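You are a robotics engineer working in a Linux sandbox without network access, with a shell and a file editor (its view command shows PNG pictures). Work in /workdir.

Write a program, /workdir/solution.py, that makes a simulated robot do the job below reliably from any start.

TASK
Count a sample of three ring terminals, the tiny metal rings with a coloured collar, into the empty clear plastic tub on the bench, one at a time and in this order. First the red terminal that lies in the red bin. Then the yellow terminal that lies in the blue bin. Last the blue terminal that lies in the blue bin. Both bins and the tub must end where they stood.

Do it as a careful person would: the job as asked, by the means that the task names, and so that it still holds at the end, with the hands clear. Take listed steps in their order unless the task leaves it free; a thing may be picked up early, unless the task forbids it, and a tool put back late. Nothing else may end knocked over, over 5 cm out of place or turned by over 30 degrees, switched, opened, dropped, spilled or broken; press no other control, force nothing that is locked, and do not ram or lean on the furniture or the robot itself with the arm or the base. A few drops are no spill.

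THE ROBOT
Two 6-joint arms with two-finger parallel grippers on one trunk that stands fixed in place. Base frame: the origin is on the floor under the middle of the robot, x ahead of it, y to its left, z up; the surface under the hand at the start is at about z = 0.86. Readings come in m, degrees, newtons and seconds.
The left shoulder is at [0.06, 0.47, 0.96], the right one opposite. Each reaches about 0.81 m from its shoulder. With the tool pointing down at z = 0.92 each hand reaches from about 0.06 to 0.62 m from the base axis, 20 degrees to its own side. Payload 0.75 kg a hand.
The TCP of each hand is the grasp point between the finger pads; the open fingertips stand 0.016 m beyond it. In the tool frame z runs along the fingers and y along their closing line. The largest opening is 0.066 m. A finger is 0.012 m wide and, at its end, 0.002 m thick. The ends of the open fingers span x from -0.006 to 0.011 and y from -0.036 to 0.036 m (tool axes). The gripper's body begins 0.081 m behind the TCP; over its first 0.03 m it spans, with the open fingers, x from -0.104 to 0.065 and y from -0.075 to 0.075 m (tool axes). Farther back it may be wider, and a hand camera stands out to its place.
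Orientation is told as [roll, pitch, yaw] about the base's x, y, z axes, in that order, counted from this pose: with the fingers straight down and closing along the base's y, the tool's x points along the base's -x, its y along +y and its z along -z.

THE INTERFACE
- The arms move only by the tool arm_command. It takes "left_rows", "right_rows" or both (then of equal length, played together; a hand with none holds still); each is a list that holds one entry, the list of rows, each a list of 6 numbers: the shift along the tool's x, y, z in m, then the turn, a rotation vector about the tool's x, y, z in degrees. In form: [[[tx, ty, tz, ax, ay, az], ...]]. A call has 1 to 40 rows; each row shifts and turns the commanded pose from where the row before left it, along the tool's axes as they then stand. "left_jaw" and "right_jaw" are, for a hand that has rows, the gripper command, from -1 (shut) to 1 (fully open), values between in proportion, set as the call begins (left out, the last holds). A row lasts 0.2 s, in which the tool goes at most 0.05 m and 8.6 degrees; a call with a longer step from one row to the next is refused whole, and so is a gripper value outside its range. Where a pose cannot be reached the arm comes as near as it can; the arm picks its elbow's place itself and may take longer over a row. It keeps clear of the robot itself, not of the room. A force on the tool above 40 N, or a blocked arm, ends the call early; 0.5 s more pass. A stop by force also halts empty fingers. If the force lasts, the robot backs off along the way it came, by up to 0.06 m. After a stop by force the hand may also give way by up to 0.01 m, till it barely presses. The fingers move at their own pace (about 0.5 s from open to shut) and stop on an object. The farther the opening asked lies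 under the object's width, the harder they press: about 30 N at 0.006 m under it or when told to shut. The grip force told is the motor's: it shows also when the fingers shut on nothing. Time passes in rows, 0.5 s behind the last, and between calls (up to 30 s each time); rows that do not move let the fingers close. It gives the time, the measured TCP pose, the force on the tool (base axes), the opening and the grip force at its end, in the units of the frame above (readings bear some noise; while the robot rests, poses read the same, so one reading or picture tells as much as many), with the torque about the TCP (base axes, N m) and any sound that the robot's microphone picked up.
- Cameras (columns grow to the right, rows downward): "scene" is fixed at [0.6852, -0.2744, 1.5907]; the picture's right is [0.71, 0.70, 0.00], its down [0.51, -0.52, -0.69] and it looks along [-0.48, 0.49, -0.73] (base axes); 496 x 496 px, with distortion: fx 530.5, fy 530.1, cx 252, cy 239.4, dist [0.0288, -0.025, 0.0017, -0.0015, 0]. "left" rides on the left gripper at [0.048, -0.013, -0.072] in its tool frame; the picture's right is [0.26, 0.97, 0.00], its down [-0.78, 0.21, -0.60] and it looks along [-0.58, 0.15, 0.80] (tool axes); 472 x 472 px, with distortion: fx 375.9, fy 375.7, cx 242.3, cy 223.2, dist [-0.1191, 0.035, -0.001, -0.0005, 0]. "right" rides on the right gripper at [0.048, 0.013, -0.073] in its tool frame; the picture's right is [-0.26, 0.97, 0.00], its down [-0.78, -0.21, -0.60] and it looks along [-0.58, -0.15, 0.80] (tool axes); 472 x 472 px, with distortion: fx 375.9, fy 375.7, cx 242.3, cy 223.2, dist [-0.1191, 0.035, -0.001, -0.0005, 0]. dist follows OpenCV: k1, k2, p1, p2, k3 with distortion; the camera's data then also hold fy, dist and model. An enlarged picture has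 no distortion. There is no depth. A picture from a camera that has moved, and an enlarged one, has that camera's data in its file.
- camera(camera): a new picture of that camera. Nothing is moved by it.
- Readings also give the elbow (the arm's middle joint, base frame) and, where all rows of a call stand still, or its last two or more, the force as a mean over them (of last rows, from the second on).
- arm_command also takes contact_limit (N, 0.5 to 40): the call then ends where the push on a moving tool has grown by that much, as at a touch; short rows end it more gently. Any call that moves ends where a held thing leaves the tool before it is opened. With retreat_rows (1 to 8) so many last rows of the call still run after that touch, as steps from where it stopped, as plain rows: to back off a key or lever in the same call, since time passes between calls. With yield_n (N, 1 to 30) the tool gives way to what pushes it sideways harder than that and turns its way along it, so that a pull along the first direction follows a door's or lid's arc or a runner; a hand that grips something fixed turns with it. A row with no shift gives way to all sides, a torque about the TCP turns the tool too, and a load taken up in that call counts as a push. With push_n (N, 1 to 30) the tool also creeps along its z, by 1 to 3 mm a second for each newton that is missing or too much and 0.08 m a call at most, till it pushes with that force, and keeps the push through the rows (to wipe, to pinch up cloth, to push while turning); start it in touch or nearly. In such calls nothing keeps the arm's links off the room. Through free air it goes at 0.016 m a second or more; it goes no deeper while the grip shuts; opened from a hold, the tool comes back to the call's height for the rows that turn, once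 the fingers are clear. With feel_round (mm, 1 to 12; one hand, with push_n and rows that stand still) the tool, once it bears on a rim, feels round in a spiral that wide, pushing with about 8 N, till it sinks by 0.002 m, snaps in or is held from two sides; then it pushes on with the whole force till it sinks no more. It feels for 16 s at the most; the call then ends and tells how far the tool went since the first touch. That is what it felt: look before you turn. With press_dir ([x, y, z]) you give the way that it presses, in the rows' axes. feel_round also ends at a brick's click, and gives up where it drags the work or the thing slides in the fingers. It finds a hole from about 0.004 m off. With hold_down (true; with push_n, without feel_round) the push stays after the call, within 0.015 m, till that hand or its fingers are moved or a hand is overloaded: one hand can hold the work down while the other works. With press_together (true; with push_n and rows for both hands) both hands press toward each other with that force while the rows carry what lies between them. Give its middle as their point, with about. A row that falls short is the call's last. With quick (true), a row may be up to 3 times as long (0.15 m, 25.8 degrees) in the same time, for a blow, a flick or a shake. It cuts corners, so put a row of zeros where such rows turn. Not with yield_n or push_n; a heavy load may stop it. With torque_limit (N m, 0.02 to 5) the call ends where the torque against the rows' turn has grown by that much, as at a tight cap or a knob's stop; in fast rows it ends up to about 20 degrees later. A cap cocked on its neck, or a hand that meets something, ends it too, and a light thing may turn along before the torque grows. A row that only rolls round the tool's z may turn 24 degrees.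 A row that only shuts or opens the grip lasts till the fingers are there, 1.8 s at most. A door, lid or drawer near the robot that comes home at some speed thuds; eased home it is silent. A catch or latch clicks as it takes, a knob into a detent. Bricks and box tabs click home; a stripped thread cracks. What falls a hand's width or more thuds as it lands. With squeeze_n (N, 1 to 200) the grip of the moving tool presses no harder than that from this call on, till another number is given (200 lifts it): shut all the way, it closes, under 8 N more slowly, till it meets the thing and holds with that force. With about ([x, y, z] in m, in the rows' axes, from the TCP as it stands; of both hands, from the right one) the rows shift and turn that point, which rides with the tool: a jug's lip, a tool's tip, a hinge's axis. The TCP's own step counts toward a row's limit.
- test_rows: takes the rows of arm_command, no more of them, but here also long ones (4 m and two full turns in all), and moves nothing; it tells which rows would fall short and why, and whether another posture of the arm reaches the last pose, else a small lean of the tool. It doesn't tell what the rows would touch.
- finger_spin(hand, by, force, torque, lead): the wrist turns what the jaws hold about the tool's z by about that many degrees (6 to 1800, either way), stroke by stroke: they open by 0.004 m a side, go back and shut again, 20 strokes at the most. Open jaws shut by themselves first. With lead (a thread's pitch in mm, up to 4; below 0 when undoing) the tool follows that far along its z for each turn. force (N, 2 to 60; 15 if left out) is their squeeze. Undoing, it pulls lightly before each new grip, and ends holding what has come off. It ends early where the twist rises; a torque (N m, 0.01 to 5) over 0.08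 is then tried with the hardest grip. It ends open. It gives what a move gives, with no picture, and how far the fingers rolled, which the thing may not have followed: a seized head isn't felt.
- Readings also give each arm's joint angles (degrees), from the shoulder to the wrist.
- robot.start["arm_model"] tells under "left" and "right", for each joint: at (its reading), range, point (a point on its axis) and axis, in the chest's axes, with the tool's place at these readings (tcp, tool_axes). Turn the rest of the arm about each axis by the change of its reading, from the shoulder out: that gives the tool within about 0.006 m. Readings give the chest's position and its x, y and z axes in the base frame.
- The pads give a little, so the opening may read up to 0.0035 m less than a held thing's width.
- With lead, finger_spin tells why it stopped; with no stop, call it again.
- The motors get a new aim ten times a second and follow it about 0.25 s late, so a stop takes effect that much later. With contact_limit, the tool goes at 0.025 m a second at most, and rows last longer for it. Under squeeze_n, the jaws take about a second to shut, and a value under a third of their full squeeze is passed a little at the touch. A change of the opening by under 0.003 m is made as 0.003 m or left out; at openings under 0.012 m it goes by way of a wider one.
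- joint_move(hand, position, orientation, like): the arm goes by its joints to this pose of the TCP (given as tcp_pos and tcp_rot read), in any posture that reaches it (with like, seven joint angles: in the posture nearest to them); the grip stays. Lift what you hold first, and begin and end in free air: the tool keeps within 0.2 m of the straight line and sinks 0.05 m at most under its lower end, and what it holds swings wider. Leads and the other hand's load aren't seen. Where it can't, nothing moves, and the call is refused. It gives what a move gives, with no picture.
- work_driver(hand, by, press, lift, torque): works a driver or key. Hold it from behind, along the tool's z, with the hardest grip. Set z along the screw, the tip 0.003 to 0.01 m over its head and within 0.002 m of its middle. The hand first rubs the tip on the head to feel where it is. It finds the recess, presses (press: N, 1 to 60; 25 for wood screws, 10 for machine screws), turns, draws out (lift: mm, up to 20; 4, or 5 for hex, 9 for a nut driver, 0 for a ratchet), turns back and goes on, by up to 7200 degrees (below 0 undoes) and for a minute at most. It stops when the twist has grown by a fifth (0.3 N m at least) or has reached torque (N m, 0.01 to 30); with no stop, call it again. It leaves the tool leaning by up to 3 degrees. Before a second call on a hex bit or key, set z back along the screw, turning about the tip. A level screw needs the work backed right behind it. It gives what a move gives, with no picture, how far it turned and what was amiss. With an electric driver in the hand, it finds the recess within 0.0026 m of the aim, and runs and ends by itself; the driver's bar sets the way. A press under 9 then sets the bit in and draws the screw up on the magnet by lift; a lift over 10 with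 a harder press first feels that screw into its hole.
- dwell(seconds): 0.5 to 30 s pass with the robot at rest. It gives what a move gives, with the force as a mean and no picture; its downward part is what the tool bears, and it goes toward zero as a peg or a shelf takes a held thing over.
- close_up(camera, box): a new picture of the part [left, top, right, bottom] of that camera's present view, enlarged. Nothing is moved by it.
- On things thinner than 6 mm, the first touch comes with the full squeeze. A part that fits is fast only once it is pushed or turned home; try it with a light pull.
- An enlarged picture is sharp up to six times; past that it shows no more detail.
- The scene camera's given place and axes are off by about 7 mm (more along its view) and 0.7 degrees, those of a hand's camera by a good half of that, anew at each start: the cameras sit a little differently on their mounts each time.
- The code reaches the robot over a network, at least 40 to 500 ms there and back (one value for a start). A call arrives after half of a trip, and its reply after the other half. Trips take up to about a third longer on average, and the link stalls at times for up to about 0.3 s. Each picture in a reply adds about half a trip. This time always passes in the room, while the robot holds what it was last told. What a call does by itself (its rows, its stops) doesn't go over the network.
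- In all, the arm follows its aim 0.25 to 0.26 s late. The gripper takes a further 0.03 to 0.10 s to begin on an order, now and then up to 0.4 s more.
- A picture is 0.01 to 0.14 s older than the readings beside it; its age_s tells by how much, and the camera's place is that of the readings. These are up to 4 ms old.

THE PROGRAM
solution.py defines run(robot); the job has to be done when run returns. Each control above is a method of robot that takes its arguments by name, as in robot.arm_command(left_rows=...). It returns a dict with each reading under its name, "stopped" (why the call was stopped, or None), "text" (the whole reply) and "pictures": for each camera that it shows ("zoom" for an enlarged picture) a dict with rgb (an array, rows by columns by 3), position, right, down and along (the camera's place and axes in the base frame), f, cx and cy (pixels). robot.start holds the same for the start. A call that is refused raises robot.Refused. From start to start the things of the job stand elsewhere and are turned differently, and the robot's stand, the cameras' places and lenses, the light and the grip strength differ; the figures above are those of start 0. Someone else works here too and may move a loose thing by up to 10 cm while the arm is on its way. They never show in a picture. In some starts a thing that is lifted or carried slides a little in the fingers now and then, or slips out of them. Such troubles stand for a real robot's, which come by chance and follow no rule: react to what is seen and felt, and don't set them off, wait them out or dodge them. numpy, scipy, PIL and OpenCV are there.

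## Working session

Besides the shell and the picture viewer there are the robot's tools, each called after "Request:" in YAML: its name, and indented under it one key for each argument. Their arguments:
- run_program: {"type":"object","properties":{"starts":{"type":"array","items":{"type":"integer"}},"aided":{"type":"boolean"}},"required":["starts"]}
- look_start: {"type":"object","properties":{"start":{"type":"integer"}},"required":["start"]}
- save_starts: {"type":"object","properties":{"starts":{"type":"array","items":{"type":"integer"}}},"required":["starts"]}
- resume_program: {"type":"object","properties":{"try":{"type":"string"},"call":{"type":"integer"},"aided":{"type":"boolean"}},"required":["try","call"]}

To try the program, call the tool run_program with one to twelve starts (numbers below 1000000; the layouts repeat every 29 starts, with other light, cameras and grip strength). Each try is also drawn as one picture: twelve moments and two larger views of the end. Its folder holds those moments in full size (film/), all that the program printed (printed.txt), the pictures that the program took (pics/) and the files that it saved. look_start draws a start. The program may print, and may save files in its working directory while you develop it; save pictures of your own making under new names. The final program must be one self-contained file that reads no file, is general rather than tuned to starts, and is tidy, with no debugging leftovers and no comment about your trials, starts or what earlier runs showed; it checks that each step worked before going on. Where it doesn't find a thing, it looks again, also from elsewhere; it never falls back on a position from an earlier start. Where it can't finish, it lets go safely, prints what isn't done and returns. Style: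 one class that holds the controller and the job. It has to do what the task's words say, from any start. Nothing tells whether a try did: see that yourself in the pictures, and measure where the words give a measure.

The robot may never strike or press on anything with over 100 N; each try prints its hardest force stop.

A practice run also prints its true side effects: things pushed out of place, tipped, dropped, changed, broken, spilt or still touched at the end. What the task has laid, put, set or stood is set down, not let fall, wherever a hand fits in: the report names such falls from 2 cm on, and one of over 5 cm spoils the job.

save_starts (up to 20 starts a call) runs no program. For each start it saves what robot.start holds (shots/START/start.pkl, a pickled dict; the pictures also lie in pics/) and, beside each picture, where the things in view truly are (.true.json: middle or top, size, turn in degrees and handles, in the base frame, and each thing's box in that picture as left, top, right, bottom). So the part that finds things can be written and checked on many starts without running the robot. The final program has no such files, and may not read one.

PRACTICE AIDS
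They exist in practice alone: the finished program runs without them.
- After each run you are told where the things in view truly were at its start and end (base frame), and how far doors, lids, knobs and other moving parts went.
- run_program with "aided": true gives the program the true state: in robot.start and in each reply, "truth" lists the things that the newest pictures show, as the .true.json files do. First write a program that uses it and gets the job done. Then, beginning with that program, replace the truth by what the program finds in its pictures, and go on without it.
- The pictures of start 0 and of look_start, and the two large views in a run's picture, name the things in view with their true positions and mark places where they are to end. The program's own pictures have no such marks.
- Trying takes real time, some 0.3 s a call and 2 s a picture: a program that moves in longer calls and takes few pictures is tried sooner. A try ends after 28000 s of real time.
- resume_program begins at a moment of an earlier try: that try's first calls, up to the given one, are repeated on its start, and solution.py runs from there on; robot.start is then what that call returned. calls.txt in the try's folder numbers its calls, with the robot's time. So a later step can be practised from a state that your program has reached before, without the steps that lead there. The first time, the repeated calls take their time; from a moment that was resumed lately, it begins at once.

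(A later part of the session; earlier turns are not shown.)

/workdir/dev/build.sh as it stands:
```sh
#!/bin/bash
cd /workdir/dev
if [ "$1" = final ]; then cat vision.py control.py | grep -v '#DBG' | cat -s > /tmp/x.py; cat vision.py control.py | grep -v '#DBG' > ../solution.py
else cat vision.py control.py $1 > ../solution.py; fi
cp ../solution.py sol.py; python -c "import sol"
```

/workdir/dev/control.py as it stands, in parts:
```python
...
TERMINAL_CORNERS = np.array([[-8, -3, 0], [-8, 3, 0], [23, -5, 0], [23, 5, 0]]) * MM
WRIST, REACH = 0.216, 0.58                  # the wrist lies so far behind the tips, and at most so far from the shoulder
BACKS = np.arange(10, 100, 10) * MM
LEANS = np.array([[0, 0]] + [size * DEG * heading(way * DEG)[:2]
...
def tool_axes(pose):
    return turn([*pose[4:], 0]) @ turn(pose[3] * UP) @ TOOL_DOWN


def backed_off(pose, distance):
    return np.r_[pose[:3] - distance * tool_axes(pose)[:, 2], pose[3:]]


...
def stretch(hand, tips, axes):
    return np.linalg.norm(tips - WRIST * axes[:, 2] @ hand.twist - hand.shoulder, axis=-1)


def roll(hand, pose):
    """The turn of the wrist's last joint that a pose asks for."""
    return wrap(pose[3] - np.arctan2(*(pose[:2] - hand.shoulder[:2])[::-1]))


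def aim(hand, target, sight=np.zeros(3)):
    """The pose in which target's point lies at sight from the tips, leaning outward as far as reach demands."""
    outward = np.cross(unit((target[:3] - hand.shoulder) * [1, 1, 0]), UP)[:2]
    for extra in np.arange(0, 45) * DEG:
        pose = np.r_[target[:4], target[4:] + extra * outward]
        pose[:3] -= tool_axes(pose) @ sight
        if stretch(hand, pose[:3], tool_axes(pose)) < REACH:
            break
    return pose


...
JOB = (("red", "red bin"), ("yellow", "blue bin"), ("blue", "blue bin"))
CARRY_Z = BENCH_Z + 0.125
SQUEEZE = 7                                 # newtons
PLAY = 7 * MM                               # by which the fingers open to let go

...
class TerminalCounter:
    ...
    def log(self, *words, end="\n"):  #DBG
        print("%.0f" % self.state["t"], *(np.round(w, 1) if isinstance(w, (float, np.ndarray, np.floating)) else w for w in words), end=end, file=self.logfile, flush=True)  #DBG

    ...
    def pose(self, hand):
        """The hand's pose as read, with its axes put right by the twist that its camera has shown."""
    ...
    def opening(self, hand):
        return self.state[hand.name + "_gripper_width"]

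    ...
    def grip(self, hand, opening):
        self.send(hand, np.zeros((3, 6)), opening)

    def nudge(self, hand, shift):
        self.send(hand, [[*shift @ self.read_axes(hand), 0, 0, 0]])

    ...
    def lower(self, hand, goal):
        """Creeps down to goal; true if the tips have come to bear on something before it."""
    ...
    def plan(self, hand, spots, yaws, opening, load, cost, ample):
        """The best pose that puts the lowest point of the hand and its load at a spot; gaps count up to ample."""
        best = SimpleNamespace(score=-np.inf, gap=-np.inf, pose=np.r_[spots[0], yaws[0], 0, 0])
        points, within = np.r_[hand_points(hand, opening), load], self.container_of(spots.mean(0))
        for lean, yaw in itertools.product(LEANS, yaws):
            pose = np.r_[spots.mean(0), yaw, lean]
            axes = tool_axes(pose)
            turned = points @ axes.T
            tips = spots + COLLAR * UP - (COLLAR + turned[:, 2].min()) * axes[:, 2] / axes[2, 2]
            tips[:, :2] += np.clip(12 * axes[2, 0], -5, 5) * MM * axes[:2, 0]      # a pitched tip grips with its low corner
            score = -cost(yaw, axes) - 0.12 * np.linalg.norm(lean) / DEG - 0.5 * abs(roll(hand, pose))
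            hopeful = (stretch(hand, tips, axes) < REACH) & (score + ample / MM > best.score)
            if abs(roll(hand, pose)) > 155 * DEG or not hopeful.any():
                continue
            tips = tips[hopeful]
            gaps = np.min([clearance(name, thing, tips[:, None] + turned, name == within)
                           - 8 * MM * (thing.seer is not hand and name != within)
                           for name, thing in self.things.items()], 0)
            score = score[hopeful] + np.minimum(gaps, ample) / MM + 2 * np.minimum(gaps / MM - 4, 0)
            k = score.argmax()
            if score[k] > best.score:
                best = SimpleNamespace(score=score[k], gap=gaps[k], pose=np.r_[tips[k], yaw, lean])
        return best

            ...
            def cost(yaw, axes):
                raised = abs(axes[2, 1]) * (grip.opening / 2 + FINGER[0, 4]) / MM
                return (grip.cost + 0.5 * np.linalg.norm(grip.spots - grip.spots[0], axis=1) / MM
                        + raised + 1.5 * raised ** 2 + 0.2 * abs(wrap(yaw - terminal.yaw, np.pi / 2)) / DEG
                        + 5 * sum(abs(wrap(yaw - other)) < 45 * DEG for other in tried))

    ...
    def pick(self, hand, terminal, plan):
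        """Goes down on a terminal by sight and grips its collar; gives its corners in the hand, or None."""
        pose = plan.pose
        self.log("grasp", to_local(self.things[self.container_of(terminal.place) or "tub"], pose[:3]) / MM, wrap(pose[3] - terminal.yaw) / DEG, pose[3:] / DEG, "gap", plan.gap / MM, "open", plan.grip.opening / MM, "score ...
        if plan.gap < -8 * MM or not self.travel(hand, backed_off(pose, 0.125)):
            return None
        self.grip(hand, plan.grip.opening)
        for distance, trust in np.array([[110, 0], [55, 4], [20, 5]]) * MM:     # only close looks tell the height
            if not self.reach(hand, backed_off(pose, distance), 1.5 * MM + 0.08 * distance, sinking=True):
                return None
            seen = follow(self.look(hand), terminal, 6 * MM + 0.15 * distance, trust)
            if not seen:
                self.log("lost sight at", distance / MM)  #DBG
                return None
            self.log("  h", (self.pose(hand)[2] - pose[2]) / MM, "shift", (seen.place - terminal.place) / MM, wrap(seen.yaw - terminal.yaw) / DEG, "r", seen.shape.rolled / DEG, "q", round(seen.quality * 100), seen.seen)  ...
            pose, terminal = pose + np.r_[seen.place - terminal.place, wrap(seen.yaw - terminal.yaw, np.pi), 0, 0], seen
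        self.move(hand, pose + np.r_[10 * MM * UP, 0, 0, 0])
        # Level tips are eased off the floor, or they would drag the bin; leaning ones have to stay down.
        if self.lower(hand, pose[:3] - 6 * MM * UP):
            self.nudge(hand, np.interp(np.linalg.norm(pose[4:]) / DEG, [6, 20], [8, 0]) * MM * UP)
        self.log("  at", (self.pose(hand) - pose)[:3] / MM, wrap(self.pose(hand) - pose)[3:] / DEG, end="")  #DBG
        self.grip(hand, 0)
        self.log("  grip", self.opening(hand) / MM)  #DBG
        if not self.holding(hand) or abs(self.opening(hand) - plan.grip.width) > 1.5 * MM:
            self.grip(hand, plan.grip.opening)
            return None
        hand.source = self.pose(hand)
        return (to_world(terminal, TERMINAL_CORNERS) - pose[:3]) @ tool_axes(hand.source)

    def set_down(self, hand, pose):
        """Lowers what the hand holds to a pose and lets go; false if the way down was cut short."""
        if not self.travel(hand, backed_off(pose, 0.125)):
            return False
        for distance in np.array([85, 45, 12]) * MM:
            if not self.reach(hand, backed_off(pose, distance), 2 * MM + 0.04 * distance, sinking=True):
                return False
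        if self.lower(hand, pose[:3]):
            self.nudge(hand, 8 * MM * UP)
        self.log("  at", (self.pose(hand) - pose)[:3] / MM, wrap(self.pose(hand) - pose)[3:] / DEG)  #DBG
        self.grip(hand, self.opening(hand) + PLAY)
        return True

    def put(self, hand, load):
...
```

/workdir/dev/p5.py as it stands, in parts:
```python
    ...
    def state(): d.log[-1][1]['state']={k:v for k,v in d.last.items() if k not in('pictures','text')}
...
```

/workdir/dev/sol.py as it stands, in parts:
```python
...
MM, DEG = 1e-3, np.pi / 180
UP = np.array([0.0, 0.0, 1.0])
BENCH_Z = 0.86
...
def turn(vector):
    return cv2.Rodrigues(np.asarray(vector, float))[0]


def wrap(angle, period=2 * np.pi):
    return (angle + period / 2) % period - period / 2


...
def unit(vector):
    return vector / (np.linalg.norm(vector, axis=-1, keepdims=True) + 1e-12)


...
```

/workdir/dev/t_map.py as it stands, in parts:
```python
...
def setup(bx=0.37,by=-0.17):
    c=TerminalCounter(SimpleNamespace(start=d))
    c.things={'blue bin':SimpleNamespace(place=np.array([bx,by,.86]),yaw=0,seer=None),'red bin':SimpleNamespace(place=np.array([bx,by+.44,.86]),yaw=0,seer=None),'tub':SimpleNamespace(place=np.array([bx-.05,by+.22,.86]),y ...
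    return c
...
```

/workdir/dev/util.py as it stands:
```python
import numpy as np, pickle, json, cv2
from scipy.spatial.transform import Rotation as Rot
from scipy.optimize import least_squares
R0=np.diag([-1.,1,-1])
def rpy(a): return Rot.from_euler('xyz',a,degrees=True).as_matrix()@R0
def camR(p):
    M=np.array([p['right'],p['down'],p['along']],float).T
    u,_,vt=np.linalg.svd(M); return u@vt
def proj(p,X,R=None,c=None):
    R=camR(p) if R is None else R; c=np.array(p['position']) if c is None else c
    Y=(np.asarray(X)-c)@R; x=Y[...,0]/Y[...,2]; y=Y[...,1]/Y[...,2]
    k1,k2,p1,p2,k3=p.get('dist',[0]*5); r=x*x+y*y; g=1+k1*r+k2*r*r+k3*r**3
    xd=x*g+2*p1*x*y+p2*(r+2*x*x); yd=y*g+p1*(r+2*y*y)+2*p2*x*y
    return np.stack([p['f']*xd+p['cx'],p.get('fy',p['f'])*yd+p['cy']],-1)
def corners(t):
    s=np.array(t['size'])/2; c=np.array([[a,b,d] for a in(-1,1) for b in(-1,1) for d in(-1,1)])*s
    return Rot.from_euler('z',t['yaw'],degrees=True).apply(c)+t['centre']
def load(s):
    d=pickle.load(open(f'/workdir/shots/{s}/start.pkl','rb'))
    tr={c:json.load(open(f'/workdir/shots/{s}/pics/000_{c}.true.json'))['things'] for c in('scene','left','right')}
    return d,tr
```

```bash
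cd /workdir/dev; python - <<'EOF'
c=open('control.py').read()
old=c[c.index("def roll(hand, pose):"):c.index("def aim(")]
new='''def roll(hand, pose):
    """The turn of the wrist's last joint that a pose asks for."""
    axes = hand.twist.T @ tool_axes(pose)
    arm = pose[:3] - WRIST * axes[:, 2] - hand.shoulder
    forearm = turn(np.arccos(min(np.linalg.norm(arm) / ARM, 1)) * unit(np.cross(UP, arm))) @ arm
    return np.arctan2(*-(forearm @ axes)[1::-1])


'''
c=c.replace(old,new)
c=c.replace("""WRIST, REACH = 0.216, 0.58                  # the wrist lies so far behind the tips, and at most so far from the shoulder
""","""WRIST = 0.216                               # the wrist lies so far behind the tips,
ARM, REACH = 0.606, 0.58                    # and so far from the shoulder at full stretch, and at most in use
""")
old=c[c.index("            score = -cost(yaw, axes) - 0.12"):c.index("            tips = tips[hopeful]")]
new='''            score = -cost(yaw, axes) - 0.12 * np.linalg.norm(lean) / DEG
            hopeful = (stretch(hand, tips, axes) < REACH) & (score + ample / MM > best.score)
            if not hopeful.any():
                continue
            wound = max(abs(roll(hand, backed_off(pose, distance))) for distance in (0, APPROACH))
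            if wound > 165 * DEG:
                continue
'''
c=c.replace(old,new)
c=c.replace("score = score[hopeful] + np.minimum(gaps, ample)","score = score[hopeful] - 0.5 * wound + np.minimum(gaps, ample)")
c=c.replace("backed_off(pose, 0.125)","backed_off(pose, APPROACH)")
c=c.replace("CARRY_Z = BENCH_Z + 0.125\n","CARRY_Z = BENCH_Z + 0.125\nAPPROACH = 0.125                            # the straight way in, along the fingers\n")
old=c[c.index("        if self.lower(hand, pose[:3]):\n"):c.index("        self.grip(hand, self.opening(hand) + PLAY)")]
new='''        if self.lower(hand, pose[:3]):
            self.nudge(hand, 8 * MM * UP)
        self.log("  at", (self.pose(hand) - pose)[:3] / MM, wrap(self.pose(hand) - pose)[3:] / DEG)  #DBG
        if self.pose(hand)[2] > pose[2] + 0.02:
            return False
'''
c=c.replace(old,new)
open('control.py','w').write(c)
EOF
./build.sh; python - <<'EOF'
import sys; sys.path.insert(0,'/workdir/dev')
from t_map import *
c=setup(); c.state=dict(c.state); c.state['left_tcp_pos']=np.array([0.4252, 0.2588, 1.0064]); c.state['left_tcp_rot']=[-26.7, -1.7, 127.4]
c.state['right_tcp_pos']=np.array([0.252, -0.5071, 1.0857]); c.state['right_tcp_rot']=[-1.1, -3.1, 0.1]
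for h in c.hands: print(roll(h,c.pose(h))/DEG)
EOF
python t_map.py 0
```

```text
175.15800914153021
10.768909293187667
yaw 0.0
 -60 |A13 y  10 L33 r18 g -1 |A13 y-170 L36 r20 g  0 |L27 y -95 L36 r 6 g -2 |L27 y -90 L36 r 0 g -1 |L27 y -90 L36 r 0 g -1 |L27 y -90 L21 r 5 g -1 |A13 y -10 L36 r20 g  0
 -56 |A13 y-170 L33 r18 g  3 |A13 y-170 L33 r18 g  3 |A13 y-170 L33 r18 g  3 |L27 y -90 L21 r 0 g  2 |L27 y -90 L33 r 0 g  3 |L27 y -90 L21 r 5 g  3 |A13 y 170 L33 r18 g  3
 -50 |A13 y   0 L24 r17 g  4 |A13 y  10 L27 r15 g  5 |A13 y   0 L18 r17 g  5 |L27 y -90 L21 r 5 g  9 |L27 y -90 L18 r 0 g  7 |L27 y -90 L18 r 5 g  7 |A13 y   0 L24 r17 g  4
 -40 |A13 y   0 L18 r 9 g  4 |A13 y   0 L18 r 9 g  6 |A13 y   0 L 9 r 9 g  6 |L27 y -95 L12 r 2 g  9 |L27 y -90 L 9 r 2 g 10 |A13 y   0 L12 r12 g 10 |A13 y   0 L15 r 7 g  4
   0 |A18 y-180 L12 r 0 g  2 |A18 y   0 L 6 r 0 g  6 |A18 y   0 L 3 r 0 g  9 |A18 y   0 L 0 r 0 g 12 |A18 y   0 L 0 r 0 g 12 |A18 y   0 L 0 r 0 g 12 |A18 y   0 L 9 r 0 g  6
  50 |A13 y   0 L24 r17 g  4 |A13 y -10 L27 r15 g  5 |A13 y   0 L18 r17 g  5 |L27 y  90 L18 r 5 g  7 |L27 y  90 L18 r 0 g  7 |L27 y  90 L18 r 5 g  7 |A13 y  10 L27 r15 g  4
  58 |A13 y -10 L33 r18 g  1 |A13 y 170 L33 r18 g  1 |L22 y  95 L36 r 6 g  1 |L27 y  90 L33 r 0 g  1 |L27 y  90 L33 r 0 g  1 |L27 y  90 L21 r 5 g  1 |A13 y  10 L33 r18 g  1
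s/plan 5.138804571969168
```

Request:
run_program:
  starts: [87,88,89,90,91,92,93,94,95,96]

```text
start 87: the program ran to its end; ended at 254 s after 175 calls; force stops 0; side effects: none; picture: runs/036_start87/film.png
truly, at the start (base frame, m): ring terminal middle [0.37, 0.32, 0.867], turned -90.0 degrees; weighing tub middle [0.303, 0.108, 0.89], turned -7.0 degrees; ring terminal middle [0.37, -0.14, 0.867], turned -90.0 degrees; ring terminal middle [0.37, -0.1, 0.867], turned -90.0 degrees; blue COUNT bin middle [0.37, -0.12, 0.905], turned -90.0 degrees; red REJECTS bin middle [0.37, 0.32, 0.905], turned -90.0 degrees; sleeved busbar middle [0.535, -0.135, 0.869], turned -92.0 degrees; press lever middle [0.618, 0.394, 1.14], turned to -0.0 degrees (shut 0.0, open 70.0); sleeved busbar middle [0.587, -0.135, 0.869], turned -92.0 degrees; test splice middle [0.527, 0.4, 0.868], turned -89.0 degrees; press ram middle [0.615, 0.43, 1.015], slid to -0.0 (shut 0.0, open 0.038); sleeved busbar middle [0.639, -0.135, 0.869], turned -87.0 degrees; sponge middle [0.56, -0.31, 0.876]
truly, at the end (base frame, m): ring terminal middle [0.307, 0.107, 0.867], turned 174.0 degrees; weighing tub middle [0.303, 0.108, 0.89], turned -7.0 degrees; ring terminal middle [0.286, 0.115, 0.867], turned 172.0 degrees; ring terminal middle [0.328, 0.116, 0.867], turned 157.0 degrees; red REJECTS bin middle [0.369, 0.321, 0.905], turned -90.0 degrees; test splice middle [0.527, 0.55, 0.868], turned -94.0 degrees; test splice middle [0.527, 0.4, 0.868], turned -89.0 degrees; digital scale tare button middle [0.564, -0.555, 0.879], slid to -0.0 (shut 0.0, open 0.002); press ram middle [0.615, 0.43, 1.015], slid to -0.0 (shut 0.0, open 0.038); press lever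 middle [0.618, 0.394, 1.14], turned to -0.0 degrees (shut 0.0, open 70.0); rubber stamp middle [0.57, -0.67, 0.899], turned -85.0 degrees; sponge middle [0.56, -0.31, 0.876]; digital scale middle [0.65, -0.5, 0.869], turned -90.0 degrees
truly, parts that move: press lever turns from 0 (shut) to 70 (open) degrees: -0 at the start, -0 to -0 on the way, -0 at the end; press ram slides from 0 (shut) to 38 (open) mm: -0 at the start, -0 to -0 on the way, -0 at the end; oven temperature dial turns from 0 (shut) to 240 (open) degrees: 0 at the start, 0 to 0 on the way, 0 at the end; counter reset button slides from 0 (shut) to 3 (open) mm: -0 at the start, -0 to -0 on the way, -0 at the end; oven tray slides from 0 (shut) to 165 (open) mm: 0 at the start, 0 to 0 on the way, 0 at the end; oven switch turns from -25 (shut) to 25 (open) degrees: -25 at the start, -25 to -25 on the way, -25 at the end; digital scale tare button slides from 0 (shut) to 2 (open) mm: -0 at the start, -0 to -0 on the way, -0 at the end
The red, the yellow and the blue terminal are in the tub.

start 88: the program ran to its end; ended at 315 s after 181 calls; force stops 0; side effects: none; picture: runs/036_start88/film.png
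truly, at the start (base frame, m): ring terminal middle [0.32, 0.27, 0.867], turned -90.0 degrees; weighing tub middle [0.287, -0.013, 0.89], turned 13.0 degrees; ring terminal middle [0.32, -0.19, 0.867], turned -90.0 degrees; ring terminal middle [0.32, -0.15, 0.867], turned -90.0 degrees; blue COUNT bin middle [0.32, -0.17, 0.905], turned -90.0 degrees; red REJECTS bin middle [0.32, 0.27, 0.905], turned -90.0 degrees; sleeved busbar middle [0.485, -0.185, 0.869], turned -92.0 degrees; sleeved busbar middle [0.537, -0.185, 0.869], turned -92.0 degrees; sponge middle [0.51, -0.36, 0.876]; sleeved busbar middle [0.589, -0.185, 0.869], turned -87.0 degrees; press lever middle [0.568, 0.344, 1.14], turned to -0.0 degrees (shut 0.0, open 70.0); test splice middle [0.477, 0.35, 0.868], turned -89.0 degrees; press ram middle [0.565, 0.38, 1.015], slid to -0.0 (shut 0.0, open 0.038); oven temperature dial middle [0.675, -0.035, 0.96], turned to 0.0 degrees (shut 0.0, open 240.0); oven switch middle [0.679, -0.062, 0.902], turned to -25.0 degrees (shut -25.0, open 25.0)
truly, at the end (base frame, m): ring terminal middle [0.289, -0.019, 0.867], turned -167.0 degrees; weighing tub middle [0.287, -0.012, 0.89], turned 13.0 degrees; ring terminal middle [0.269, -0.01, 0.867], turned 14.0 degrees; ring terminal middle [0.307, -0.004, 0.867], turned 13.0 degrees; test splice middle [0.477, 0.5, 0.868], turned -94.0 degrees; red REJECTS bin middle [0.32, 0.27, 0.905], turned -90.0 degrees; counter reset button middle [0.509, 0.645, 0.897], slid to -0.0 (shut 0.0, open 0.003); digital scale tare button middle [0.514, -0.605, 0.879], slid to -0.0 (shut 0.0, open 0.002); press ram middle [0.565, 0.38, 1.015], slid to -0.0 (shut 0.0, open 0.038); test splice middle [0.477, 0.35, 0.868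], turned -89.0 degrees; press lever middle [0.568, 0.344, 1.14], turned to -0.0 degrees (shut 0.0, open 70.0); sponge middle [0.51, -0.36, 0.876]; rubber stamp middle [0.52, -0.72, 0.899], turned -85.0 degrees; blue COUNT bin middle [0.319, -0.171, 0.905], turned -90.0 degrees; digital scale middle [0.6, -0.55, 0.869], turned -90.0 degrees
truly, parts that move: press lever turns from 0 (shut) to 70 (open) degrees: -0 at the start, -0 to -0 on the way, -0 at the end; press ram slides from 0 (shut) to 38 (open) mm: -0 at the start, -0 to -0 on the way, -0 at the end; oven temperature dial turns from 0 (shut) to 240 (open) degrees: 0 at the start, 0 to 0 on the way, 0 at the end; oven switch turns from -25 (shut) to 25 (open) degrees: -25 at the start, -25 to -25 on the way, -25 at the end; counter reset button slides from 0 (shut) to 3 (open) mm: -0 at the start, -0 to -0 on the way, -0 at the end; digital scale tare button slides from 0 (shut) to 2 (open) mm: -0 at the start, -0 to -0 on the way, -0 at the end; oven tray slides from 0 (shut) to 165 (open) mm: 0 at the start, 0 to 0 on the way, 0 at the end; printer switch turns from -25 (shut) to 25 (open) degrees: -25 at the start, -25 to -25 on the way, -25 at the end
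The red, the yellow and the blue terminal are in the tub.

start 89: the program ran to its end; ended at 346 s after 186 calls; force stops 0; side effects: none; picture: runs/036_start89/film.png
truly, at the start (base frame, m): ring terminal middle [0.371, 0.27, 0.867], turned -90.0 degrees; weighing tub middle [0.331, 0.0, 0.89], turned -90.0 degrees; ring terminal middle [0.37, -0.19, 0.867], turned -90.0 degrees; ring terminal middle [0.37, -0.15, 0.867], turned -90.0 degrees; blue COUNT bin middle [0.37, -0.17, 0.905], turned -90.0 degrees; red REJECTS bin middle [0.37, 0.27, 0.905], turned -90.0 degrees; sleeved busbar middle [0.535, -0.185, 0.869], turned -92.0 degrees; press lever middle [0.618, 0.344, 1.14], turned to -0.0 degrees (shut 0.0, open 70.0); test splice middle [0.527, 0.35, 0.868], turned -89.0 degrees; sleeved busbar middle [0.587, -0.185, 0.869], turned -92.0 degrees; press ram middle [0.615, 0.38, 1.015], slid to -0.0 (shut 0.0, open 0.038)
truly, at the end (base frame, m): ring terminal middle [0.327, -0.002, 0.867], turned 177.0 degrees; weighing tub middle [0.33, 0.0, 0.89], turned -90.0 degrees; ring terminal middle [0.333, -0.022, 0.867], turned -89.0 degrees; ring terminal middle [0.331, 0.026, 0.867], turned -88.0 degrees; red REJECTS bin middle [0.37, 0.27, 0.905], turned -90.0 degrees; digital scale tare button middle [0.564, -0.605, 0.879], slid to -0.0 (shut 0.0, open 0.002); test splice middle [0.527, 0.35, 0.868], turned -89.0 degrees; sponge middle [0.56, -0.36, 0.876]; blue COUNT bin middle [0.367, -0.174, 0.905], turned -90.0 degrees; rubber stamp middle [0.57, -0.72, 0.899], turned -85.0 degrees
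truly, parts that move: press lever turns from 0 (shut) to 70 (open) degrees: -0 at the start, -0 to -0 on the way, -0 at the end; press ram slides from 0 (shut) to 38 (open) mm: -0 at the start, -0 to -0 on the way, -0 at the end; oven tray slides from 0 (shut) to 165 (open) mm: 0 at the start, 0 to 0 on the way, 0 at the end; counter reset button slides from 0 (shut) to 3 (open) mm: -0 at the start, -0 to -0 on the way, -0 at the end; oven temperature dial turns from 0 (shut) to 240 (open) degrees: 0 at the start, 0 to 0 on the way, 0 at the end; oven switch turns from -25 (shut) to 25 (open) degrees: -25 at the start, -25 to -25 on the way, -25 at the end; printer switch turns from -25 (shut) to 25 (open) degrees: -25 at the start, -25 to -25 on the way, -25 at the end; print button slides from 0 (shut) to 3 (open) mm: -0 at the start, -0 to -0 on the way, -0 at the end
The red, the yellow and the blue terminal are in the tub.

start 90: the program ran to its end; ended at 227 s after 168 calls; force stops 0; side effects: none; picture: runs/036_start90/film.png
truly, at the start (base frame, m): ring terminal middle [0.321, 0.22, 0.867], turned -90.0 degrees; weighing tub middle [0.279, 0.016, 0.89], turned -103.0 degrees; ring terminal middle [0.32, -0.24, 0.867], turned -90.0 degrees; ring terminal middle [0.32, -0.2, 0.867], turned -90.0 degrees; blue COUNT bin middle [0.32, -0.22, 0.905], turned -90.0 degrees; red REJECTS bin middle [0.32, 0.22, 0.905], turned -90.0 degrees; sleeved busbar middle [0.485, -0.235, 0.869], turned -92.0 degrees; sleeved busbar middle [0.537, -0.235, 0.869], turned -92.0 degrees; press lever middle [0.568, 0.294, 1.14], turned to -0.0 degrees (shut 0.0, open 70.0); sleeved busbar middle [0.589, -0.235, 0.869], turned -87.0 degrees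; sponge middle [0.51, -0.41, 0.876]; test splice middle [0.477, 0.3, 0.868], turned -89.0 degrees; oven temperature dial middle [0.675, -0.085, 0.96], turned to 0.0 degrees (shut 0.0, open 240.0); oven switch middle [0.679, -0.112, 0.902], turned to -25.0 degrees (shut -25.0, open 25.0)
truly, at the end (base frame, m): ring terminal middle [0.287, 0.009, 0.867], turned -101.0 degrees; weighing tub middle [0.278, 0.014, 0.89], turned -103.0 degrees; ring terminal middle [0.276, -0.013, 0.867], turned -102.0 degrees; ring terminal middle [0.286, 0.034, 0.867], turned -103.0 degrees; test splice middle [0.477, 0.45, 0.868], turned -94.0 degrees; counter reset button middle [0.509, 0.595, 0.897], slid to -0.0 (shut 0.0, open 0.003); sponge middle [0.51, -0.41, 0.876]; blue COUNT bin middle [0.319, -0.221, 0.905], turned -90.0 degrees; red REJECTS bin middle [0.32, 0.22, 0.905], turned -90.0 degrees; digital scale tare button middle [0.514, -0.655, 0.879], slid to -0.0 (shut 0.0, open 0.002); press ram middle [0.565, 0.33, 1.015], slid to -0.0 (shut 0.0, open 0.038); press lever middle [0.568, 0.294, 1.14], turned to -0.0 degrees (shut 0.0, open 70.0); digital scale middle [0.6, -0.6, 0.869], turned -90.0 degrees; sleeved busbar middle [0.485, -0.235, 0.869], turned -92.0 degrees; sleeved busbar middle [0.537, -0.235, 0.869], turned -92.0 degrees
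truly, parts that move: press lever turns from 0 (shut) to 70 (open) degrees: -0 at the start, -0 to -0 on the way, -0 at the end; oven temperature dial turns from 0 (shut) to 240 (open) degrees: 0 at the start, 0 to 0 on the way, 0 at the end; oven switch turns from -25 (shut) to 25 (open) degrees: -25 at the start, -25 to -25 on the way, -25 at the end; counter reset button slides from 0 (shut) to 3 (open) mm: -0 at the start, -0 to -0 on the way, -0 at the end; press ram slides from 0 (shut) to 38 (open) mm: -0 at the start, -0 to -0 on the way, -0 at the end; oven tray slides from 0 (shut) to 165 (open) mm: 0 at the start, 0 to 0 on the way, 0 at the end; digital scale tare button slides from 0 (shut) to 2 (open) mm: -0 at the start, -0 to -0 on the way, -0 at the end
The red, the yellow and the blue terminal are in the tub.

start 91: the program ran to its end; ended at 226 s after 169 calls; force stops 0; side effects: none; picture: runs/036_start91/film.png
truly, at the start (base frame, m): ring terminal middle [0.37, 0.22, 0.867], turned -90.0 degrees; weighing tub middle [0.319, 0.04, 0.89], turned -98.0 degrees; ring terminal middle [0.37, -0.24, 0.867], turned -90.0 degrees; ring terminal middle [0.37, -0.2, 0.867], turned -90.0 degrees; blue COUNT bin middle [0.37, -0.22, 0.905], turned -90.0 degrees; red REJECTS bin middle [0.37, 0.22, 0.905], turned -90.0 degrees; sleeved busbar middle [0.535, -0.235, 0.869], turned -92.0 degrees; sleeved busbar middle [0.587, -0.235, 0.869], turned -92.0 degrees; press lever middle [0.618, 0.294, 1.14], turned to -0.0 degrees (shut 0.0, open 70.0); sponge middle [0.56, -0.41, 0.876]; test splice middle [0.527, 0.3, 0.868], turned -89.0 degrees; sleeved busbar middle [0.639, -0.235, 0.869], turned -87.0 degrees; press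 ram middle [0.615, 0.33, 1.015], slid to -0.0 (shut 0.0, open 0.038)
truly, at the end (base frame, m): ring terminal middle [0.319, 0.04, 0.867], turned -98.0 degrees; weighing tub middle [0.318, 0.04, 0.89], turned -98.0 degrees; ring terminal middle [0.316, 0.015, 0.867], turned -96.0 degrees; ring terminal middle [0.317, 0.056, 0.867], turned -95.0 degrees; blue COUNT bin middle [0.369, -0.222, 0.905], turned -90.0 degrees; red REJECTS bin middle [0.37, 0.22, 0.905], turned -90.0 degrees; sponge middle [0.56, -0.41, 0.876]; digital scale tare button middle [0.564, -0.655, 0.879], slid to -0.0 (shut 0.0, open 0.002); test splice middle [0.527, 0.3, 0.868], turned -89.0 degrees; rubber stamp middle [0.57, -0.77, 0.899], turned -85.0 degrees
truly, parts that move: press lever turns from 0 (shut) to 70 (open) degrees: -0 at the start, -0 to -0 on the way, -0 at the end; press ram slides from 0 (shut) to 38 (open) mm: -0 at the start, -0 to -0 on the way, -0 at the end; counter reset button slides from 0 (shut) to 3 (open) mm: -0 at the start, -0 to -0 on the way, -0 at the end; oven tray slides from 0 (shut) to 165 (open) mm: 0 at the start, 0 to 0 on the way, 0 at the end; oven temperature dial turns from 0 (shut) to 240 (open) degrees: 0 at the start, 0 to 0 on the way, 0 at the end; oven switch turns from -25 (shut) to 25 (open) degrees: -25 at the start, -25 to -25 on the way, -25 at the end; printer switch turns from -25 (shut) to 25 (open) degrees: -25 at the start, -25 to -25 on the way, -25 at the end; print button slides from 0 (shut) to 3 (open) mm: -0 at the start, -0 to -0 on the way, -0 at the end
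The red, the yellow and the blue terminal are in the tub.

start 92: the program ran to its end; ended at 239 s after 167 calls; force stops 0; side effects: none; picture: runs/036_start92/film.png
truly, at the start (base frame, m): ring terminal middle [0.321, 0.22, 0.867], turned -90.0 degrees; weighing tub middle [0.259, 0.047, 0.89], turned -19.0 degrees; ring terminal middle [0.32, -0.24, 0.867], turned -90.0 degrees; ring terminal middle [0.32, -0.2, 0.867], turned -90.0 degrees; red REJECTS bin middle [0.32, 0.22, 0.905], turned -90.0 degrees; blue COUNT bin middle [0.32, -0.22, 0.905], turned -90.0 degrees; sleeved busbar middle [0.485, -0.235, 0.869], turned -92.0 degrees; press lever middle [0.568, 0.294, 1.14], turned to -0.0 degrees (shut 0.0, open 70.0); test splice middle [0.477, 0.3, 0.868], turned -89.0 degrees; sleeved busbar middle [0.537, -0.235, 0.869], turned -92.0 degrees; press ram middle [0.565, 0.33, 1.015], slid to -0.0 (shut 0.0, open 0.038); sleeved busbar middle [0.589, -0.235, 0.869], turned -87.0 degrees; sponge middle [0.51, -0.41, 0.876]; oven temperature dial middle [0.675, -0.085, 0.96], turned to 0.0 degrees (shut 0.0, open 240.0)
truly, at the end (base frame, m): ring terminal middle [0.254, 0.046, 0.867], turned 160.0 degrees; weighing tub middle [0.259, 0.046, 0.89], turned -19.0 degrees; ring terminal middle [0.282, 0.047, 0.867], turned -20.0 degrees; ring terminal middle [0.232, 0.058, 0.867], turned -21.0 degrees; sponge middle [0.51, -0.41, 0.876]; blue COUNT bin middle [0.319, -0.223, 0.905], turned -90.0 degrees; digital scale tare button middle [0.514, -0.655, 0.879], slid to -0.0 (shut 0.0, open 0.002); red REJECTS bin middle [0.32, 0.22, 0.905], turned -90.0 degrees; sleeved busbar middle [0.485, -0.235, 0.869], turned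 -92.0 degrees; digital scale middle [0.6, -0.6, 0.869], turned -90.0 degrees; rubber stamp middle [0.52, -0.77, 0.899], turned -85.0 degrees; sleeved busbar middle [0.537, -0.235, 0.869], turned -92.0 degrees
truly, parts that move: press lever turns from 0 (shut) to 70 (open) degrees: -0 at the start, -0 to -0 on the way, -0 at the end; press ram slides from 0 (shut) to 38 (open) mm: -0 at the start, -0 to -0 on the way, -0 at the end; oven temperature dial turns from 0 (shut) to 240 (open) degrees: 0 at the start, 0 to 0 on the way, 0 at the end; oven tray slides from 0 (shut) to 165 (open) mm: 0 at the start, 0 to 0 on the way, 0 at the end; digital scale tare button slides from 0 (shut) to 2 (open) mm: -0 at the start, -0 to -0 on the way, -0 at the end; oven switch turns from -25 (shut) to 25 (open) degrees: -25 at the start, -25 to -25 on the way, -25 at the end; printer switch turns from -25 (shut) to 25 (open) degrees: -25 at the start, -25 to -25 on the way, -25 at the end; print button slides from 0 (shut) to 3 (open) mm: -0 at the start, -0 to -0 on the way, -0 at the end
The red, the yellow and the blue terminal are in the tub.

start 93: the program ran to its end; ended at 374 s after 205 calls; force stops 0; side effects: none; picture: runs/036_start93/film.png
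truly, at the start (base frame, m): ring terminal middle [0.42, 0.22, 0.867], turned -90.0 degrees; weighing tub middle [0.397, 0.039, 0.89], turned 18.0 degrees; ring terminal middle [0.42, -0.24, 0.867], turned -90.0 degrees; ring terminal middle [0.42, -0.2, 0.867], turned -90.0 degrees; blue COUNT bin middle [0.42, -0.22, 0.905], turned -90.0 degrees; red REJECTS bin middle [0.42, 0.22, 0.905], turned -90.0 degrees; sleeved busbar middle [0.585, -0.235, 0.869], turned -92.0 degrees; sleeved busbar middle [0.637, -0.235, 0.869], turned -92.0 degrees; sponge middle [0.61, -0.41, 0.876]; sleeved busbar middle [0.689, -0.235, 0.869], turned -87.0 degrees
truly, at the end (base frame, m): ring terminal middle [0.399, 0.037, 0.867], turned -161.0 degrees; weighing tub middle [0.397, 0.039, 0.89], turned 18.0 degrees; ring terminal middle [0.383, 0.039, 0.867], turned 20.0 degrees; ring terminal middle [0.404, 0.044, 0.872], turned 108.0 degrees; blue COUNT bin middle [0.418, -0.221, 0.905], turned -90.0 degrees; red REJECTS bin middle [0.42, 0.22, 0.905], turned -90.0 degrees; sponge middle [0.61, -0.41, 0.876]; digital scale tare button middle [0.614, -0.655, 0.879], slid to -0.0 (shut 0.0, open 0.002); test splice middle [0.577, 0.3, 0.868], turned -89.0 degrees
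truly, parts that move: press ram slides from 0 (shut) to 38 (open) mm: -0 at the start, -0 to -0 on the way, -0 at the end; oven tray slides from 0 (shut) to 165 (open) mm: 0 at the start, 0 to 0 on the way, 0 at the end; oven temperature dial turns from 0 (shut) to 240 (open) degrees: 0 at the start, 0 to 0 on the way, 0 at the end; oven switch turns from -25 (shut) to 25 (open) degrees: -25 at the start, -25 to -25 on the way, -25 at the end; digital scale tare button slides from 0 (shut) to 2 (open) mm: -0 at the start, -0 to -0 on the way, -0 at the end; printer switch turns from -25 (shut) to 25 (open) degrees: -25 at the start, -25 to -25 on the way, -25 at the end; print button slides from 0 (shut) to 3 (open) mm: -0 at the start, -0 to -0 on the way, -0 at the end; counter reset button slides from 0 (shut) to 3 (open) mm: -0 at the start, -0 to -0 on the way, -0 at the end
The red, the yellow and the blue terminal are in the tub.

start 94: the program ran to its end; ended at 261 s after 171 calls; force stops 0; side effects: none; picture: runs/036_start94/film.png
truly, at the start (base frame, m): ring terminal middle [0.371, 0.27, 0.867], turned -90.0 degrees; weighing tub middle [0.322, -0.008, 0.89], turned -12.0 degrees; ring terminal middle [0.37, -0.19, 0.867], turned -90.0 degrees; ring terminal middle [0.37, -0.15, 0.867], turned -90.0 degrees; blue COUNT bin middle [0.37, -0.17, 0.905], turned -90.0 degrees; red REJECTS bin middle [0.37, 0.27, 0.905], turned -90.0 degrees; sleeved busbar middle [0.535, -0.185, 0.869], turned -92.0 degrees; sleeved busbar middle [0.587, -0.185, 0.869], turned -92.0 degrees; press lever middle [0.618, 0.344, 1.14], turned to -0.0 degrees (shut 0.0, open 70.0); sponge middle [0.56, -0.36, 0.876]; press ram middle [0.615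, 0.38, 1.015], slid to -0.0 (shut 0.0, open 0.038); sleeved busbar middle [0.639, -0.185, 0.869], turned -87.0 degrees
truly, at the end (base frame, m): ring terminal middle [0.32, -0.012, 0.867], turned 168.0 degrees; weighing tub middle [0.323, -0.008, 0.89], turned -12.0 degrees; ring terminal middle [0.345, -0.004, 0.867], turned -12.0 degrees; ring terminal middle [0.297, 0.002, 0.867], turned -10.0 degrees; red REJECTS bin middle [0.37, 0.27, 0.905], turned -90.0 degrees; digital scale tare button middle [0.564, -0.605, 0.879], slid to -0.0 (shut 0.0, open 0.002); sponge middle [0.56, -0.36, 0.876]; blue COUNT bin middle [0.369, -0.171, 0.905], turned -90.0 degrees; rubber stamp middle [0.57, -0.72, 0.899], turned -85.0 degrees
truly, parts that move: press lever turns from 0 (shut) to 70 (open) degrees: -0 at the start, -0 to -0 on the way, -0 at the end; press ram slides from 0 (shut) to 38 (open) mm: -0 at the start, -0 to -0 on the way, -0 at the end; digital scale tare button slides from 0 (shut) to 2 (open) mm: -0 at the start, -0 to -0 on the way, -0 at the end; oven tray slides from 0 (shut) to 165 (open) mm: 0 at the start, 0 to 0 on the way, 0 at the end; counter reset button slides from 0 (shut) to 3 (open) mm: -0 at the start, -0 to -0 on the way, -0 at the end; oven temperature dial turns from 0 (shut) to 240 (open) degrees: 0 at the start, 0 to 0 on the way, 0 at the end; oven switch turns from -25 (shut) to 25 (open) degrees: -25 at the start, -25 to -25 on the way, -25 at the end; printer switch turns from -25 (shut) to 25 (open) degrees: -25 at the start, -25 to -25 on the way, -25 at the end
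The red, the yellow and the blue terminal are in the tub.

start 95: the program ran to its end; ended at 275 s after 180 calls; force stops 0; side effects: none; picture: runs/036_start95/film.png
truly, at the start (base frame, m): ring terminal middle [0.37, 0.22, 0.867], turned -90.0 degrees; weighing tub middle [0.293, 0.043, 0.89], turned 75.0 degrees; ring terminal middle [0.37, -0.24, 0.867], turned -90.0 degrees; ring terminal middle [0.37, -0.2, 0.867], turned -90.0 degrees; blue COUNT bin middle [0.37, -0.22, 0.905], turned -90.0 degrees; red REJECTS bin middle [0.37, 0.22, 0.905], turned -90.0 degrees; sleeved busbar middle [0.535, -0.235, 0.869], turned -92.0 degrees; sleeved busbar middle [0.587, -0.235, 0.869], turned -92.0 degrees; press lever middle [0.618, 0.294, 1.14], turned to -0.0 degrees (shut 0.0, open 70.0); sponge middle [0.56, -0.41, 0.876]; sleeved busbar middle [0.639, -0.235, 0.869], turned -87.0 degrees; test splice middle [0.527, 0.3, 0.868], turned -89.0 degrees; press ram middle [0.615, 0.33, 1.015], slid to -0.0 (shut 0.0, open 0.038)
truly, at the end (base frame, m): ring terminal middle [0.291, 0.046, 0.867], turned 77.0 degrees; weighing tub middle [0.293, 0.043, 0.89], turned 75.0 degrees; ring terminal middle [0.291, 0.025, 0.867], turned -105.0 degrees; ring terminal middle [0.286, 0.007, 0.867], turned 77.0 degrees; test splice middle [0.527, 0.45, 0.868], turned -94.0 degrees; blue COUNT bin middle [0.369, -0.219, 0.905], turned -90.0 degrees; red REJECTS bin middle [0.375, 0.22, 0.905], turned -91.0 degrees; sponge middle [0.56, -0.41, 0.876]; digital scale tare button middle [0.564, -0.655, 0.879], slid to -0.0 (shut 0.0, open 0.002); test splice middle [0.527, 0.3, 0.868], turned -89.0 degrees; sleeved busbar middle [0.535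, -0.235, 0.869], turned -92.0 degrees
truly, parts that move: press lever turns from 0 (shut) to 70 (open) degrees: -0 at the start, -0 to -0 on the way, -0 at the end; press ram slides from 0 (shut) to 38 (open) mm: -0 at the start, -0 to -0 on the way, -0 at the end; digital scale tare button slides from 0 (shut) to 2 (open) mm: -0 at the start, -0 to -0 on the way, -0 at the end; counter reset button slides from 0 (shut) to 3 (open) mm: -0 at the start, -0 to -0 on the way, -0 at the end; oven tray slides from 0 (shut) to 165 (open) mm: 0 at the start, 0 to 0 on the way, 0 at the end; oven temperature dial turns from 0 (shut) to 240 (open) degrees: 0 at the start, 0 to 0 on the way, 0 at the end; oven switch turns from -25 (shut) to 25 (open) degrees: -25 at the start, -25 to -25 on the way, -25 at the end; printer switch turns from -25 (shut) to 25 (open) degrees: -25 at the start, -25 to -25 on the way, -25 at the end
The red, the yellow and the blue terminal are in the tub.

start 96: the program ran to its end; ended at 378 s after 168 calls; force stops 0; side effects: none; picture: runs/036_start96/film.png
truly, at the start (base frame, m): ring terminal middle [0.321, 0.27, 0.867], turned -90.0 degrees; weighing tub middle [0.281, 0.014, 0.89], turned 97.0 degrees; ring terminal middle [0.32, -0.19, 0.867], turned -90.0 degrees; ring terminal middle [0.32, -0.15, 0.867], turned -90.0 degrees; blue COUNT bin middle [0.32, -0.17, 0.905], turned -90.0 degrees; red REJECTS bin middle [0.32, 0.27, 0.905], turned -90.0 degrees; sleeved busbar middle [0.485, -0.185, 0.869], turned -92.0 degrees; sleeved busbar middle [0.537, -0.185, 0.869], turned -92.0 degrees; press lever middle [0.568, 0.344, 1.14], turned to -0.0 degrees (shut 0.0, open 70.0); test splice middle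 [0.477, 0.35, 0.868], turned -89.0 degrees; sleeved busbar middle [0.589, -0.185, 0.869], turned -87.0 degrees; press ram middle [0.565, 0.38, 1.015], slid to -0.0 (shut 0.0, open 0.038); sponge middle [0.51, -0.36, 0.876]; oven temperature dial middle [0.675, -0.035, 0.96], turned to 0.0 degrees (shut 0.0, open 240.0)
truly, at the end (base frame, m): ring terminal middle [0.285, 0.015, 0.867], turned -81.0 degrees; weighing tub middle [0.28, 0.014, 0.89], turned 97.0 degrees; ring terminal middle [0.287, -0.003, 0.867], turned -84.0 degrees; ring terminal middle [0.271, -0.063, 0.863], turned -116.0 degrees; test splice middle [0.477, 0.5, 0.868], turned -94.0 degrees; red REJECTS bin middle [0.32, 0.27, 0.905], turned -90.0 degrees; digital scale tare button middle [0.514, -0.605, 0.879], slid to -0.0 (shut 0.0, open 0.002); press ram middle [0.565, 0.38, 1.015], slid to -0.0 (shut 0.0, open 0.038); test splice middle [0.477, 0.35, 0.868], turned -89.0 degrees; sponge middle [0.51, -0.36, 0.876]; press lever middle [0.568, 0.344, 1.14], turned to -0.0 degrees (shut 0.0, open 70.0); rubber stamp middle [0.52, -0.72, 0.899], turned -85.0 degrees; blue COUNT bin middle [0.32, -0.17, 0.905], turned -90.0 degrees; digital scale middle [0.6, -0.55, 0.869], turned -90.0 degrees; sleeved busbar middle [0.485, -0.185, 0.869], turned -92.0 degrees
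truly, parts that move: press lever turns from 0 (shut) to 70 (open) degrees: -0 at the start, -0 to -0 on the way, -0 at the end; press ram slides from 0 (shut) to 38 (open) mm: -0 at the start, -0 to -0 on the way, -0 at the end; oven temperature dial turns from 0 (shut) to 240 (open) degrees: 0 at the start, 0 to 0 on the way, 0 at the end; counter reset button slides from 0 (shut) to 3 (open) mm: -0 at the start, -0 to -0 on the way, -0 at the end; oven tray slides from 0 (shut) to 165 (open) mm: 0 at the start, 0 to 0 on the way, 0 at the end; oven switch turns from -25 (shut) to 25 (open) degrees: -25 at the start, -25 to -25 on the way, -25 at the end; digital scale tare button slides from 0 (shut) to 2 (open) mm: -0 at the start, -0 to -0 on the way, -0 at the end
The red, the yellow and the blue terminal are in the tub.
```

```bash
cd /workdir; ls; ls runs | tail -12; wc -l dev/vision.py dev/control.py; cat dev/build.sh; cat dev/lg.sh
```

```text
dev
m.png
m_left.png
m_right.png
m_scene.png
pics
runs
shots
solution.py
start0
summ.py
034_start6
035_start16
036_start87
036_start88
036_start89
036_start90
036_start91
036_start92
036_start93
036_start94
036_start95
036_start96
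  422 dev/vision.py
  527 dev/control.py
  949 total
#!/bin/bash
cd /workdir/dev
if [ "$1" = final ]; then cat vision.py control.py | grep -v '#DBG' | cat -s > /tmp/x.py; cat vision.py control.py | grep -v '#DBG' > ../solution.py
else cat vision.py control.py $1 > ../solution.py; fi
cp ../solution.py sol.py; python -c "import sol"
#!/bin/bash
# compact log: lg.sh run [pattern to drop]
sed -E 's/\([-0-9. ]+\)//g; s/ +/ /g; s/\[ /[/g' /workdir/runs/$1*/log.txt | grep -vE "${2:- h |locate|scene|mount}" | cut -c1-${3:-150}
```

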